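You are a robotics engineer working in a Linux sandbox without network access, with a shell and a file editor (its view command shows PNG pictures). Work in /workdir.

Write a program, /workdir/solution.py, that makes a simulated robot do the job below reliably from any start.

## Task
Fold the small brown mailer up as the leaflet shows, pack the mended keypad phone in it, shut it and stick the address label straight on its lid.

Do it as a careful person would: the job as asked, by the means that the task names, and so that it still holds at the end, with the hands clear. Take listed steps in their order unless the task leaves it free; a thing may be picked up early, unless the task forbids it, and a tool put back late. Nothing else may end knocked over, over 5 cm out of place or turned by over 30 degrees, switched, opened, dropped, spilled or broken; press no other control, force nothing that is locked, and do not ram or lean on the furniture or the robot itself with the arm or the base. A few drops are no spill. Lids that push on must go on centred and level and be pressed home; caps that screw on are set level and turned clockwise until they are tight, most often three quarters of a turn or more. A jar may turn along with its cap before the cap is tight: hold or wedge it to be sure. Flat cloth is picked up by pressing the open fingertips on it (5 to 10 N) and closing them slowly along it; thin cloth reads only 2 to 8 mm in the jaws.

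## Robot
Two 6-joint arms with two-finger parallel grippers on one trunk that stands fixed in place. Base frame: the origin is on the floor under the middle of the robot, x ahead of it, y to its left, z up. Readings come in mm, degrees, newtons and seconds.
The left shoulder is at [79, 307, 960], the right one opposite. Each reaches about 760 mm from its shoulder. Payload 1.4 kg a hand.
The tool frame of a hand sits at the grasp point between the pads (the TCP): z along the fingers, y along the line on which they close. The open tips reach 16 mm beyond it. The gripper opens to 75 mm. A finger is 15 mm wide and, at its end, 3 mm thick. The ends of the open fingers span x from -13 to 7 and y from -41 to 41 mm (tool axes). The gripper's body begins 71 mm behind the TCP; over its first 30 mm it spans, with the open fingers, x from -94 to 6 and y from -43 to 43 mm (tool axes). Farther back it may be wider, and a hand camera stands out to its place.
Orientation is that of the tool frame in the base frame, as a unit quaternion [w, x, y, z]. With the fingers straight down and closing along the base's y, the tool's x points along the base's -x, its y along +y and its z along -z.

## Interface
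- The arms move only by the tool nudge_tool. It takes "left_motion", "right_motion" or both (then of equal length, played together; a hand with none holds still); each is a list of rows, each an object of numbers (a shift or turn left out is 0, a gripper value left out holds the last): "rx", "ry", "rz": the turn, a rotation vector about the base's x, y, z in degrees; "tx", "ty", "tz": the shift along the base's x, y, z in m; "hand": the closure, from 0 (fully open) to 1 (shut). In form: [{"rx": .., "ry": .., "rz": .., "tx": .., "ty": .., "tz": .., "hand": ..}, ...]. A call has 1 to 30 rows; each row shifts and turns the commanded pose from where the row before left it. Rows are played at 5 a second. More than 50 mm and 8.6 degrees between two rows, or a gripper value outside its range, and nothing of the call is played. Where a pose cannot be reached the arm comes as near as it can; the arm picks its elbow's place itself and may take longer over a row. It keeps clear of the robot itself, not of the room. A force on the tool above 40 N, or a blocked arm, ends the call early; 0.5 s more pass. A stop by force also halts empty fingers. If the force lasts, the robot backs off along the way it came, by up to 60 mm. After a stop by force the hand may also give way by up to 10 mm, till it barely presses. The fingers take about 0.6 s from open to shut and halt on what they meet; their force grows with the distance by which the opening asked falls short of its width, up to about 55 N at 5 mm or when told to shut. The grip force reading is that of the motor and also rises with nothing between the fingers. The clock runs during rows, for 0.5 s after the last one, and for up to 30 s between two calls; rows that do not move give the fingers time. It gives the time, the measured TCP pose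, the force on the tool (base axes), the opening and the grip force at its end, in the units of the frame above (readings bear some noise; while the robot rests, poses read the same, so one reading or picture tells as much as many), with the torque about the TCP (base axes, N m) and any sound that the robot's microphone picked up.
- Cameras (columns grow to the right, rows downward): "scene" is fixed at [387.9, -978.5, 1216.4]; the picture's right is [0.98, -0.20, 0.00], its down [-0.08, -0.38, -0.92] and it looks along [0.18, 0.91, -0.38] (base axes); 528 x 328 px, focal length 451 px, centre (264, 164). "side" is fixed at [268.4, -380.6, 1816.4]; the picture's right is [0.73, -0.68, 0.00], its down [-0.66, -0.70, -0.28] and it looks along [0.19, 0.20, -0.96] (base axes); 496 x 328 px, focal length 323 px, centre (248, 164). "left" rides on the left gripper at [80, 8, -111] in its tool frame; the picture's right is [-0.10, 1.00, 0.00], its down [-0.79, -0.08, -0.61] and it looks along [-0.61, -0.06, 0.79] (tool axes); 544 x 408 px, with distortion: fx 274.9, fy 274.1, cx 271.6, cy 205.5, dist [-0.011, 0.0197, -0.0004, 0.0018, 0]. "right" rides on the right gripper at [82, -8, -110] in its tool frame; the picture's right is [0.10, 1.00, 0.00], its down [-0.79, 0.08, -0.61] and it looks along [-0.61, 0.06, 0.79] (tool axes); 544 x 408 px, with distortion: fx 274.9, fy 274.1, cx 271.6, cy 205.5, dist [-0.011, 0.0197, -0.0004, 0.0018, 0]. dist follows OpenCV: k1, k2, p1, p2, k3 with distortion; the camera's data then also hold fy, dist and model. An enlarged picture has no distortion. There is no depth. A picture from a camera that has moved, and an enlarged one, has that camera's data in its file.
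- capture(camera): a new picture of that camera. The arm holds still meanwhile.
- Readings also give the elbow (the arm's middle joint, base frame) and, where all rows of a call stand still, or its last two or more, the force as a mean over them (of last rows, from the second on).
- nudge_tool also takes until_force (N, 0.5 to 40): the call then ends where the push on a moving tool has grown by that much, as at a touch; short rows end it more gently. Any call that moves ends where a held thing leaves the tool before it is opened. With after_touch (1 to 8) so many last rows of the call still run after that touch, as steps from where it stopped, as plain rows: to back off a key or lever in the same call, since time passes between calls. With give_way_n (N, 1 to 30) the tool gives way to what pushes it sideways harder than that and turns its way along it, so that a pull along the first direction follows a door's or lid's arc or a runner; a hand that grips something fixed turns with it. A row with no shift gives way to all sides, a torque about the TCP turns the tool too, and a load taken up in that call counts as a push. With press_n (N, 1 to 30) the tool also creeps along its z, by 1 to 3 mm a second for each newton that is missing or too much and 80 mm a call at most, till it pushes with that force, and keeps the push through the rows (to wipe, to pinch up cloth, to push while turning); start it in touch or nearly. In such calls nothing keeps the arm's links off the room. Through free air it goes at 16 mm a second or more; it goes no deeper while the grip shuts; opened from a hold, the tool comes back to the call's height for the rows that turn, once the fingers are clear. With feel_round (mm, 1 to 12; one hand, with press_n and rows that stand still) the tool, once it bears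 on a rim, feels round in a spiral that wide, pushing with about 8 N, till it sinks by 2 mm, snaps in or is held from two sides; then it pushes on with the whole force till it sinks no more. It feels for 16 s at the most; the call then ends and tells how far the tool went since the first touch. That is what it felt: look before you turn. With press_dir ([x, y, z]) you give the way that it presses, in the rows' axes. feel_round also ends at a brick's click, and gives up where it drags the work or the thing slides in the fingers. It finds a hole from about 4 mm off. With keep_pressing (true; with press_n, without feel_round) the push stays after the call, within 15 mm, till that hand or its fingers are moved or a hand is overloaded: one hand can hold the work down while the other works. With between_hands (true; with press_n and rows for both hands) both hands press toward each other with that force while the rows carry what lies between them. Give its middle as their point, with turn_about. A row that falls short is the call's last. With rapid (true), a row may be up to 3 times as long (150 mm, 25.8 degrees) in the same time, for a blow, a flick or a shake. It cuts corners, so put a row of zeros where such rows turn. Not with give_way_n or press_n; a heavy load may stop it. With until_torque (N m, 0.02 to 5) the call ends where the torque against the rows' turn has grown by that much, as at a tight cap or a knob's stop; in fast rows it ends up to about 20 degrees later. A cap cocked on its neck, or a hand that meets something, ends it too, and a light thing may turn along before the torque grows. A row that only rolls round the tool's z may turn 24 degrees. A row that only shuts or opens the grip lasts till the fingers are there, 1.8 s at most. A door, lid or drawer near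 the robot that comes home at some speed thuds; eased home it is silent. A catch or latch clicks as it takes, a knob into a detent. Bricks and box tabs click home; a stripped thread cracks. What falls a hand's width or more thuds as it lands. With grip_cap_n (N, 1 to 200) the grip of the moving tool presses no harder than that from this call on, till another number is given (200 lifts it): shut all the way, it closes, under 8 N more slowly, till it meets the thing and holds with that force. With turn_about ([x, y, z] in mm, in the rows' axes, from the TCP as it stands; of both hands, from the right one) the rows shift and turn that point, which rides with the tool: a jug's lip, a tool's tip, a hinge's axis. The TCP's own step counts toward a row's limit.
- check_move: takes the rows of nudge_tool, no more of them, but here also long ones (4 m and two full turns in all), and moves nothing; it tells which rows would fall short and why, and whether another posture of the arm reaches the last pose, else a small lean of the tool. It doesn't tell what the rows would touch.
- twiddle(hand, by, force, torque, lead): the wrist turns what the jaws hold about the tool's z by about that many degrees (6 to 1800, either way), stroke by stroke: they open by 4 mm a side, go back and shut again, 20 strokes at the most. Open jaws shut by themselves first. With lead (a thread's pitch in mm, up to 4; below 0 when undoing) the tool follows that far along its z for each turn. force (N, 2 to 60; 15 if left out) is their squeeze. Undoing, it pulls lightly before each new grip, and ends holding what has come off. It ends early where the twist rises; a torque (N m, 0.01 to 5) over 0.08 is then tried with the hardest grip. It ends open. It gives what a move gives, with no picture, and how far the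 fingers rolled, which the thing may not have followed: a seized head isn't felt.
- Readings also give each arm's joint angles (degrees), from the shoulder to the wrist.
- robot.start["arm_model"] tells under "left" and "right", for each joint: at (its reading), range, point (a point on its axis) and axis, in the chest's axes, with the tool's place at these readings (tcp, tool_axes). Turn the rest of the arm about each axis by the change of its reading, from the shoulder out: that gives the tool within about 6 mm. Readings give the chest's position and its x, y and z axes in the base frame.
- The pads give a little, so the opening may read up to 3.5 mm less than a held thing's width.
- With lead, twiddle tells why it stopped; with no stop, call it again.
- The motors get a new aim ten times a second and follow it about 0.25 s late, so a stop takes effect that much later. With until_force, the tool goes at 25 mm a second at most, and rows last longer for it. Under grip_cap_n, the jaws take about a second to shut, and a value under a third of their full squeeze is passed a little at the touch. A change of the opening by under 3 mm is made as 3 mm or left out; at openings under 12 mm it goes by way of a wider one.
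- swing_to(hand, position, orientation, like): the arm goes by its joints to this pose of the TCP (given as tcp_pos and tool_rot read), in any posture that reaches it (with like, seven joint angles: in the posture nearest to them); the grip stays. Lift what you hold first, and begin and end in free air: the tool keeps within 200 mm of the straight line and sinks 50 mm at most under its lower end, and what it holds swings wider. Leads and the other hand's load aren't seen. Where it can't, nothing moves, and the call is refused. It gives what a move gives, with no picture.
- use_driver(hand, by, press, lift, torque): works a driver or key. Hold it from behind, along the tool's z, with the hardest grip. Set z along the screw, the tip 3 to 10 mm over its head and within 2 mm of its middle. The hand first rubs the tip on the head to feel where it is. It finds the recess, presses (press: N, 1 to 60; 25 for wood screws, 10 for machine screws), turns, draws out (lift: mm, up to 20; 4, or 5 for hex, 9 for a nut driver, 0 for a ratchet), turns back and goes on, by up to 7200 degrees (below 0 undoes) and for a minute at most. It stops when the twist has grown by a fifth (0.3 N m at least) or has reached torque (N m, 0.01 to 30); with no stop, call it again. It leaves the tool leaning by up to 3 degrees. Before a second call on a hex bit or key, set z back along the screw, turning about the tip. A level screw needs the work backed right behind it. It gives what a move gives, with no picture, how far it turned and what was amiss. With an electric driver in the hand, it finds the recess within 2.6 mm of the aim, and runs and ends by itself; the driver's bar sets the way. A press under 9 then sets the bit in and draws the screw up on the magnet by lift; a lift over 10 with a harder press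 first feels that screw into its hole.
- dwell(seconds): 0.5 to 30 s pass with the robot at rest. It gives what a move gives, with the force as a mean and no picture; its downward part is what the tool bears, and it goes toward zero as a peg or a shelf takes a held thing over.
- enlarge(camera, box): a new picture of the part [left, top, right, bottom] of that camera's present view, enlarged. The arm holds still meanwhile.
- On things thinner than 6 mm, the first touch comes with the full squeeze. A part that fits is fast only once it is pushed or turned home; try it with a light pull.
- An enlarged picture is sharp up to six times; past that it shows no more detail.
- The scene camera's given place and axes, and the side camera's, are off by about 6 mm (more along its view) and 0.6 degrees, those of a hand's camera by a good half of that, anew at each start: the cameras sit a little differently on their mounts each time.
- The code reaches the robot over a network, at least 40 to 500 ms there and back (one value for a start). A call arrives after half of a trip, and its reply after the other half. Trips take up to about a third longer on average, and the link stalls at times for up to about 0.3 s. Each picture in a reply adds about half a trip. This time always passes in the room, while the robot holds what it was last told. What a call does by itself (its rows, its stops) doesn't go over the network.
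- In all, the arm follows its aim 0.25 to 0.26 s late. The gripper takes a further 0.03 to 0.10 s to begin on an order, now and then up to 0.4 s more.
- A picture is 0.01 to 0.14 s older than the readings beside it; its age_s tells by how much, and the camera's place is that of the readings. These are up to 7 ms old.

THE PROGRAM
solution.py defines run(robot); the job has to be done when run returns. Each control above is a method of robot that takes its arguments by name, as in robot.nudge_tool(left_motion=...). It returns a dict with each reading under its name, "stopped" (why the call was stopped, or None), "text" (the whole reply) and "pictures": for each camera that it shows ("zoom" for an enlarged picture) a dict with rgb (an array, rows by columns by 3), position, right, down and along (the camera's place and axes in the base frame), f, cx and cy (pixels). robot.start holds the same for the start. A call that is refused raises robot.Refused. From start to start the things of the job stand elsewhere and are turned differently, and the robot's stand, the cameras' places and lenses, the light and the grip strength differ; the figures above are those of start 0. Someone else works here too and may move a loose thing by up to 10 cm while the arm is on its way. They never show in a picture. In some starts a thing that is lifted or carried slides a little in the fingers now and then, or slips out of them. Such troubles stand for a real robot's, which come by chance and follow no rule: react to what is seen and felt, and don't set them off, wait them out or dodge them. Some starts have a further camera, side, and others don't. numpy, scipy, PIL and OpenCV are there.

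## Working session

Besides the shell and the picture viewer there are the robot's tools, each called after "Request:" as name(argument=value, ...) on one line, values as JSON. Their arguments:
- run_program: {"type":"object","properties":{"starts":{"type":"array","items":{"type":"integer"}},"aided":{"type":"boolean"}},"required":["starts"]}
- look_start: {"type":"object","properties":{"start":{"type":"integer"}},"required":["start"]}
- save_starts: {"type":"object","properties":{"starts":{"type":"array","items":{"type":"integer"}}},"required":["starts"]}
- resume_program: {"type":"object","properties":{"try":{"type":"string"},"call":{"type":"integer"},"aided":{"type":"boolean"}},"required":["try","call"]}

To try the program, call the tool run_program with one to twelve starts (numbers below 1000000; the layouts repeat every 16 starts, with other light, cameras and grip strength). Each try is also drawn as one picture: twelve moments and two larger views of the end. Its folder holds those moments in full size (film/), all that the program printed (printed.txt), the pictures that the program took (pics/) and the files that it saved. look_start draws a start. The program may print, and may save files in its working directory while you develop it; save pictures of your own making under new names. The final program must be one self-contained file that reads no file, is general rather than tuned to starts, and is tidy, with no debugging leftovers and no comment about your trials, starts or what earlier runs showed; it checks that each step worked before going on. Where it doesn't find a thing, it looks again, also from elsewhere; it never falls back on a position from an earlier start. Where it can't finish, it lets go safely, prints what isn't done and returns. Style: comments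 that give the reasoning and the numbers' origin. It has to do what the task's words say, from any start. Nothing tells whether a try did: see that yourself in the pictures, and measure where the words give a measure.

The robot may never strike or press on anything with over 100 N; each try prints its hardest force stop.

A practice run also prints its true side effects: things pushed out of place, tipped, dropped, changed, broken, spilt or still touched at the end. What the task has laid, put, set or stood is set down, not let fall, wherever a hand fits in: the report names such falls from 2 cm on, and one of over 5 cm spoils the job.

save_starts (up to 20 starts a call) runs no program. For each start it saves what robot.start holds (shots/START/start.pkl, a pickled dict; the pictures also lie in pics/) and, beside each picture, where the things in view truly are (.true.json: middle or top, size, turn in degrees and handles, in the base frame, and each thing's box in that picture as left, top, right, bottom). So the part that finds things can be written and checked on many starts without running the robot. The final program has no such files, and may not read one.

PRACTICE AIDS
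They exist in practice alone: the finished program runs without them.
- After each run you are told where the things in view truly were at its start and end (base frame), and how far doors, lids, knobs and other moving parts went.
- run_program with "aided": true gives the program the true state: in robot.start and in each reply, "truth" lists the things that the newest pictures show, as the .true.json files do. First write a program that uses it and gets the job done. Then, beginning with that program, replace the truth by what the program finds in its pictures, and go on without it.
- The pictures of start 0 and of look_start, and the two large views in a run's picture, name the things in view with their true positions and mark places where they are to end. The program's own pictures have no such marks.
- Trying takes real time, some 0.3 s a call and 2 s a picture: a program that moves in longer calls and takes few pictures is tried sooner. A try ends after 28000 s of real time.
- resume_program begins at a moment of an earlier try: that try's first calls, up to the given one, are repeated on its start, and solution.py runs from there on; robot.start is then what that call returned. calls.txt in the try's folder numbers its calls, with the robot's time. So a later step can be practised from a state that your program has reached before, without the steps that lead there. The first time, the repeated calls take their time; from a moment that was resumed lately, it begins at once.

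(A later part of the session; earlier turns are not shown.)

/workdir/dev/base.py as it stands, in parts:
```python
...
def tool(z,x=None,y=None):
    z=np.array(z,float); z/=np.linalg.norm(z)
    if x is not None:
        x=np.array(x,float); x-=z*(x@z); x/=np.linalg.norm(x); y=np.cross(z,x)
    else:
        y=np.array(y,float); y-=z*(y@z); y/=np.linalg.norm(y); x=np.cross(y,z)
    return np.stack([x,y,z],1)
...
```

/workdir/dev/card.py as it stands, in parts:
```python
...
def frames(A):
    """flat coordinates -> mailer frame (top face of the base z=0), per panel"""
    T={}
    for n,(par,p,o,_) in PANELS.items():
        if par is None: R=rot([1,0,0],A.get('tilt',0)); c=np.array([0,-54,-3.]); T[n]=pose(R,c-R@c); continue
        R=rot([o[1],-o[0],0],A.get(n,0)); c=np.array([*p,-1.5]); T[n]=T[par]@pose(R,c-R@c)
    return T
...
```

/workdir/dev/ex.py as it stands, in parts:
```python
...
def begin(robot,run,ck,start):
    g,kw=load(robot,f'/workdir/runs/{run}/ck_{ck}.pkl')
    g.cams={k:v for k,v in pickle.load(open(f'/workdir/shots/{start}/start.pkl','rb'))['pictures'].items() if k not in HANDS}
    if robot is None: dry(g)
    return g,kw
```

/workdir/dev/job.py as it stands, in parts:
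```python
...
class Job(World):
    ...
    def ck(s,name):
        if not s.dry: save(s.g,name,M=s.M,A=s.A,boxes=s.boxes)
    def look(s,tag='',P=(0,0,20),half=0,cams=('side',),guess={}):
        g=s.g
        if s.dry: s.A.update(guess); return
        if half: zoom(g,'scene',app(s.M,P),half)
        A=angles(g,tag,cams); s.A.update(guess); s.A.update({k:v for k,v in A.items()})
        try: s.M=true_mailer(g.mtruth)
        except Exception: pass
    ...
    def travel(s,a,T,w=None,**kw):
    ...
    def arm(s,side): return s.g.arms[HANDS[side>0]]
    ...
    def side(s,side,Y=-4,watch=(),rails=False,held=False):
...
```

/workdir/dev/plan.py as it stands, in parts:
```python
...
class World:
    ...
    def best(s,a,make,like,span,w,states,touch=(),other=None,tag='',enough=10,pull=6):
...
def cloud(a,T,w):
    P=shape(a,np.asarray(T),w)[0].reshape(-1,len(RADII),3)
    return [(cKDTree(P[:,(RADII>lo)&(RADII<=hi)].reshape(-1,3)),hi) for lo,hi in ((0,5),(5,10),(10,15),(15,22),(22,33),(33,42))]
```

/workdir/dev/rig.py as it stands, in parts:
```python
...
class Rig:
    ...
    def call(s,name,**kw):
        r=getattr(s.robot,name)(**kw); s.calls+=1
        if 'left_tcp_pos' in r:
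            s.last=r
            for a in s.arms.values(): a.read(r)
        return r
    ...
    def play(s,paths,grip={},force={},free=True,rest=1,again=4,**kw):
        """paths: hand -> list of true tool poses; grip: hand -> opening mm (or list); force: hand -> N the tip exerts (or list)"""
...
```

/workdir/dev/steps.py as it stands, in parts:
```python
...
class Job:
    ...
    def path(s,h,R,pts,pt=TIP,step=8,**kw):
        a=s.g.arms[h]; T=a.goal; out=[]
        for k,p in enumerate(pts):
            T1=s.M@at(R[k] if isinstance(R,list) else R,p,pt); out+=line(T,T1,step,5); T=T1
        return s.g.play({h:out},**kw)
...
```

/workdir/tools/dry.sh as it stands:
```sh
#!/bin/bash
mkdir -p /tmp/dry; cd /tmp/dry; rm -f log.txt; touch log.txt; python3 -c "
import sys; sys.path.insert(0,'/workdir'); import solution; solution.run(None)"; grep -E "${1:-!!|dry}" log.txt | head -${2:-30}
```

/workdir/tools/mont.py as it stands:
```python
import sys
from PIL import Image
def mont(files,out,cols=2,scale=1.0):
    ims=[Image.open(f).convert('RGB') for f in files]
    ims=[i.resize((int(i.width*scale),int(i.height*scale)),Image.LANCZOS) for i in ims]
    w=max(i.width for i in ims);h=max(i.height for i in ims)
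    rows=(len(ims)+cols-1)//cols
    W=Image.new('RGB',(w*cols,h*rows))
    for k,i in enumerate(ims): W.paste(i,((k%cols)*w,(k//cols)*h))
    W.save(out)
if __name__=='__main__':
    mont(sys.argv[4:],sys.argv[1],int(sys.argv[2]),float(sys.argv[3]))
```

View /workdir/view/a.png

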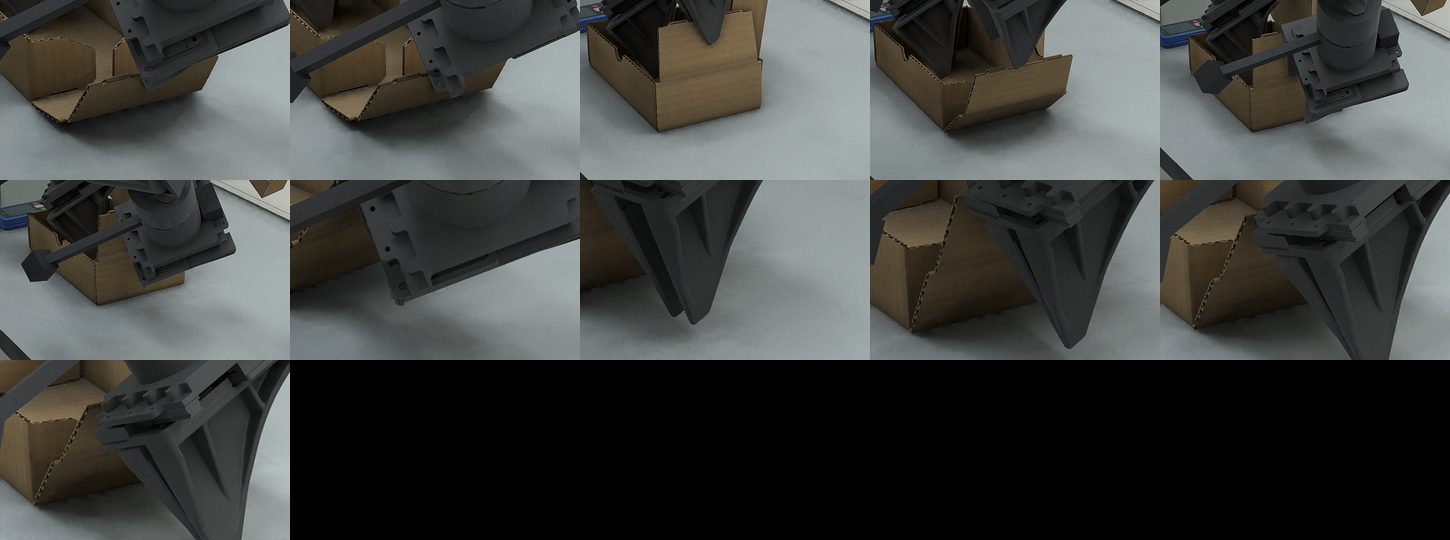

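```bash
cd /workdir && cat >> dev/job.py <<'E'
    def plan_wing(s,side,to,other=None):
        a=s.arm(side); S='R' if side>0 else 'L'; n=S+'wing'; b=s.A.get(n,0)
        def key(u,x,back=0):
            F=frames({**s.A,n:u})[n]; z=np.array([-side*np.sin(x[0]*RAD),-np.cos(x[0]*RAD),0]); return F@at(tool(z,x=[side,0,0]),np.array([side*103,x[1],-1.5])-z*back)
        us=np.linspace(b,to,6); rest=.58*to if to>b else 0; K=[(b,50),(b,20)]+[(u,0) for u in us]+[(rest,25),(rest,50)]; w=[30,30]+[3]*6+[30,30]
        T,x=s.best(a,lambda x:np.array([[key(u,v,k) for u,k in K] for v in x]),[46,158],[12,10],np.array(w),[{**s.A,n:u} for u,k in K],(n,),other,n)
        return (lambda u,k=0:key(u,x,k)),b,rest,cloud(a,T,np.array(w))
    def wing(s,side,to,plan):
        a=s.arm(side); key,b,rest,_=plan; n='RL'[side<0]+'wing'; C=(side*90,50,100)
        s.travel(a,s.M@key(b,50),30,grip_cap_n=20,rest=0); s.run(a,[s.M@key(b)],step=12,free=True); s.g.play({a.name:[a.goal]*5},grip={a.name:0},free=False); log('  clamp',a.width); s.look('clamped',C,40)
        s.run(a,[s.M@key(u) for u in np.linspace(b,to,int(abs(to-b)/7)+2)[1:]],turn=8); s.g.call('dwell',seconds=3); s.look('twisted',C,40)
        s.run(a,[s.M@key(u) for u in np.linspace(to,rest,int(abs(to-rest)/7)+2)[1:]],turn=8,rest=0); s.g.play({a.name:[a.goal]*2},grip={a.name:30},free=False,rest=0); s.run(a,[s.M@key(rest,50)],step=14)
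        s.look('rest',guess={n:rest})
E
cat > solution.py <<'E'
import sys; sys.path.insert(0,'/workdir/dev')
from job import *
def run(robot):
    g,kw=begin(robot,'051_start10','lifted',10); j=Job(g,**kw); o=g.left
    j.wing(1,-45,j.plan_wing(1,-45,cloud(o,[o.goal],30))); j.ck('wing'); assert j.A['Rwing']<8
    j.side(1,watch=(3,5),held=True)
E
tools/dry.sh 'plan|!!|room|aim|want|dry|Lin'
```

```text
  plan Rwing right [ 34 152] {'reach': -42, 'tuck': 0, 'lid': 4}Traceback (most recent call last):
  File "<string>", line 2, in <module>
    import sys; sys.path.insert(0,'/workdir'); import solution; solution.run(None)
                                                                ~~~~~~~~~~~~^^^^^^
  File "/workdir/solution.py", line 5, in run
    j.wing(1,-45,j.plan_wing(1,-45,cloud(o,[o.goal],30))); j.ck('wing'); assert j.A['Rwing']<8
                 ~~~~~~~~~~~^^^^^^^^^^^^^^^^^^^^^^^^^^^^
  File "/workdir/dev/job.py", line 337, in plan_wing
    T,x=s.best(a,lambda x:np.array([[key(u,v,k) for u,k in K] for v in x]),[46,158],[12,10],np.array(w),[{**s.A,n:u} for u,k in K],(n,),other,n)
        ~~~~~~^^^^^^^^^^^^^^^^^^^^^^^^^^^^^^^^^^^^^^^^^^^^^^^^^^^^^^^^^^^^^^^^^^^^^^^^^^^^^^^^^^^^^^^^^^^^^^^^^^^^^^^^^^^^^^^^^^^^^^^^^^^^^^^^^^
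  File "/workdir/dev/plan.py", line 77, in best
    assert s.spare>-15 and y.get('reach',0)>-6,y
           ^^^^^^^^^^^^^^^^^^^^^^^^^^^^^^^^^^^
AssertionError: {'reach': -42, 'tuck': 0, 'lid': 4}
```

```bash
cd /workdir && ls && cat solution.py && wc -l dev/*.py && cat tools/dry.sh tools/last.sh
```

```text
dev
pics
runs
shots
solution.py
start0
tools
view
import sys; sys.path.insert(0,'/workdir/dev')
from job import *
def run(robot):
    g,kw=begin(robot,'051_start10','lifted',10); j=Job(g,**kw); o=g.left
    j.wing(1,-45,j.plan_wing(1,-45,cloud(o,[o.goal],30))); j.ck('wing'); assert j.A['Rwing']<8
    j.side(1,watch=(3,5),held=True)
   58 dev/base.py
   43 dev/blank.py
   37 dev/card.py
    7 dev/ex.py
   69 dev/geo.py
  344 dev/job.py
   82 dev/plan.py
  198 dev/rig.py
   94 dev/steps.py
  932 total
#!/bin/bash
mkdir -p /tmp/dry; cd /tmp/dry; rm -f log.txt; touch log.txt; python3 -c "
import sys; sys.path.insert(0,'/workdir'); import solution; solution.run(None)"; grep -E "${1:-!!|dry}" log.txt | head -${2:-30}
#!/bin/bash
# usage: last.sh [pattern] [cols] [scale]
cd /workdir; D=$(ls -d runs/* | tail -1); echo $D; cat $D/log.txt; tail -5 $D/printed.txt
[ -n "$1" ] && python3 tools/mont.py view/a.png ${2:-3} ${3:-1} $(ls $D/pics/*$1.png | grep -v '/000_')
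exit 0
```

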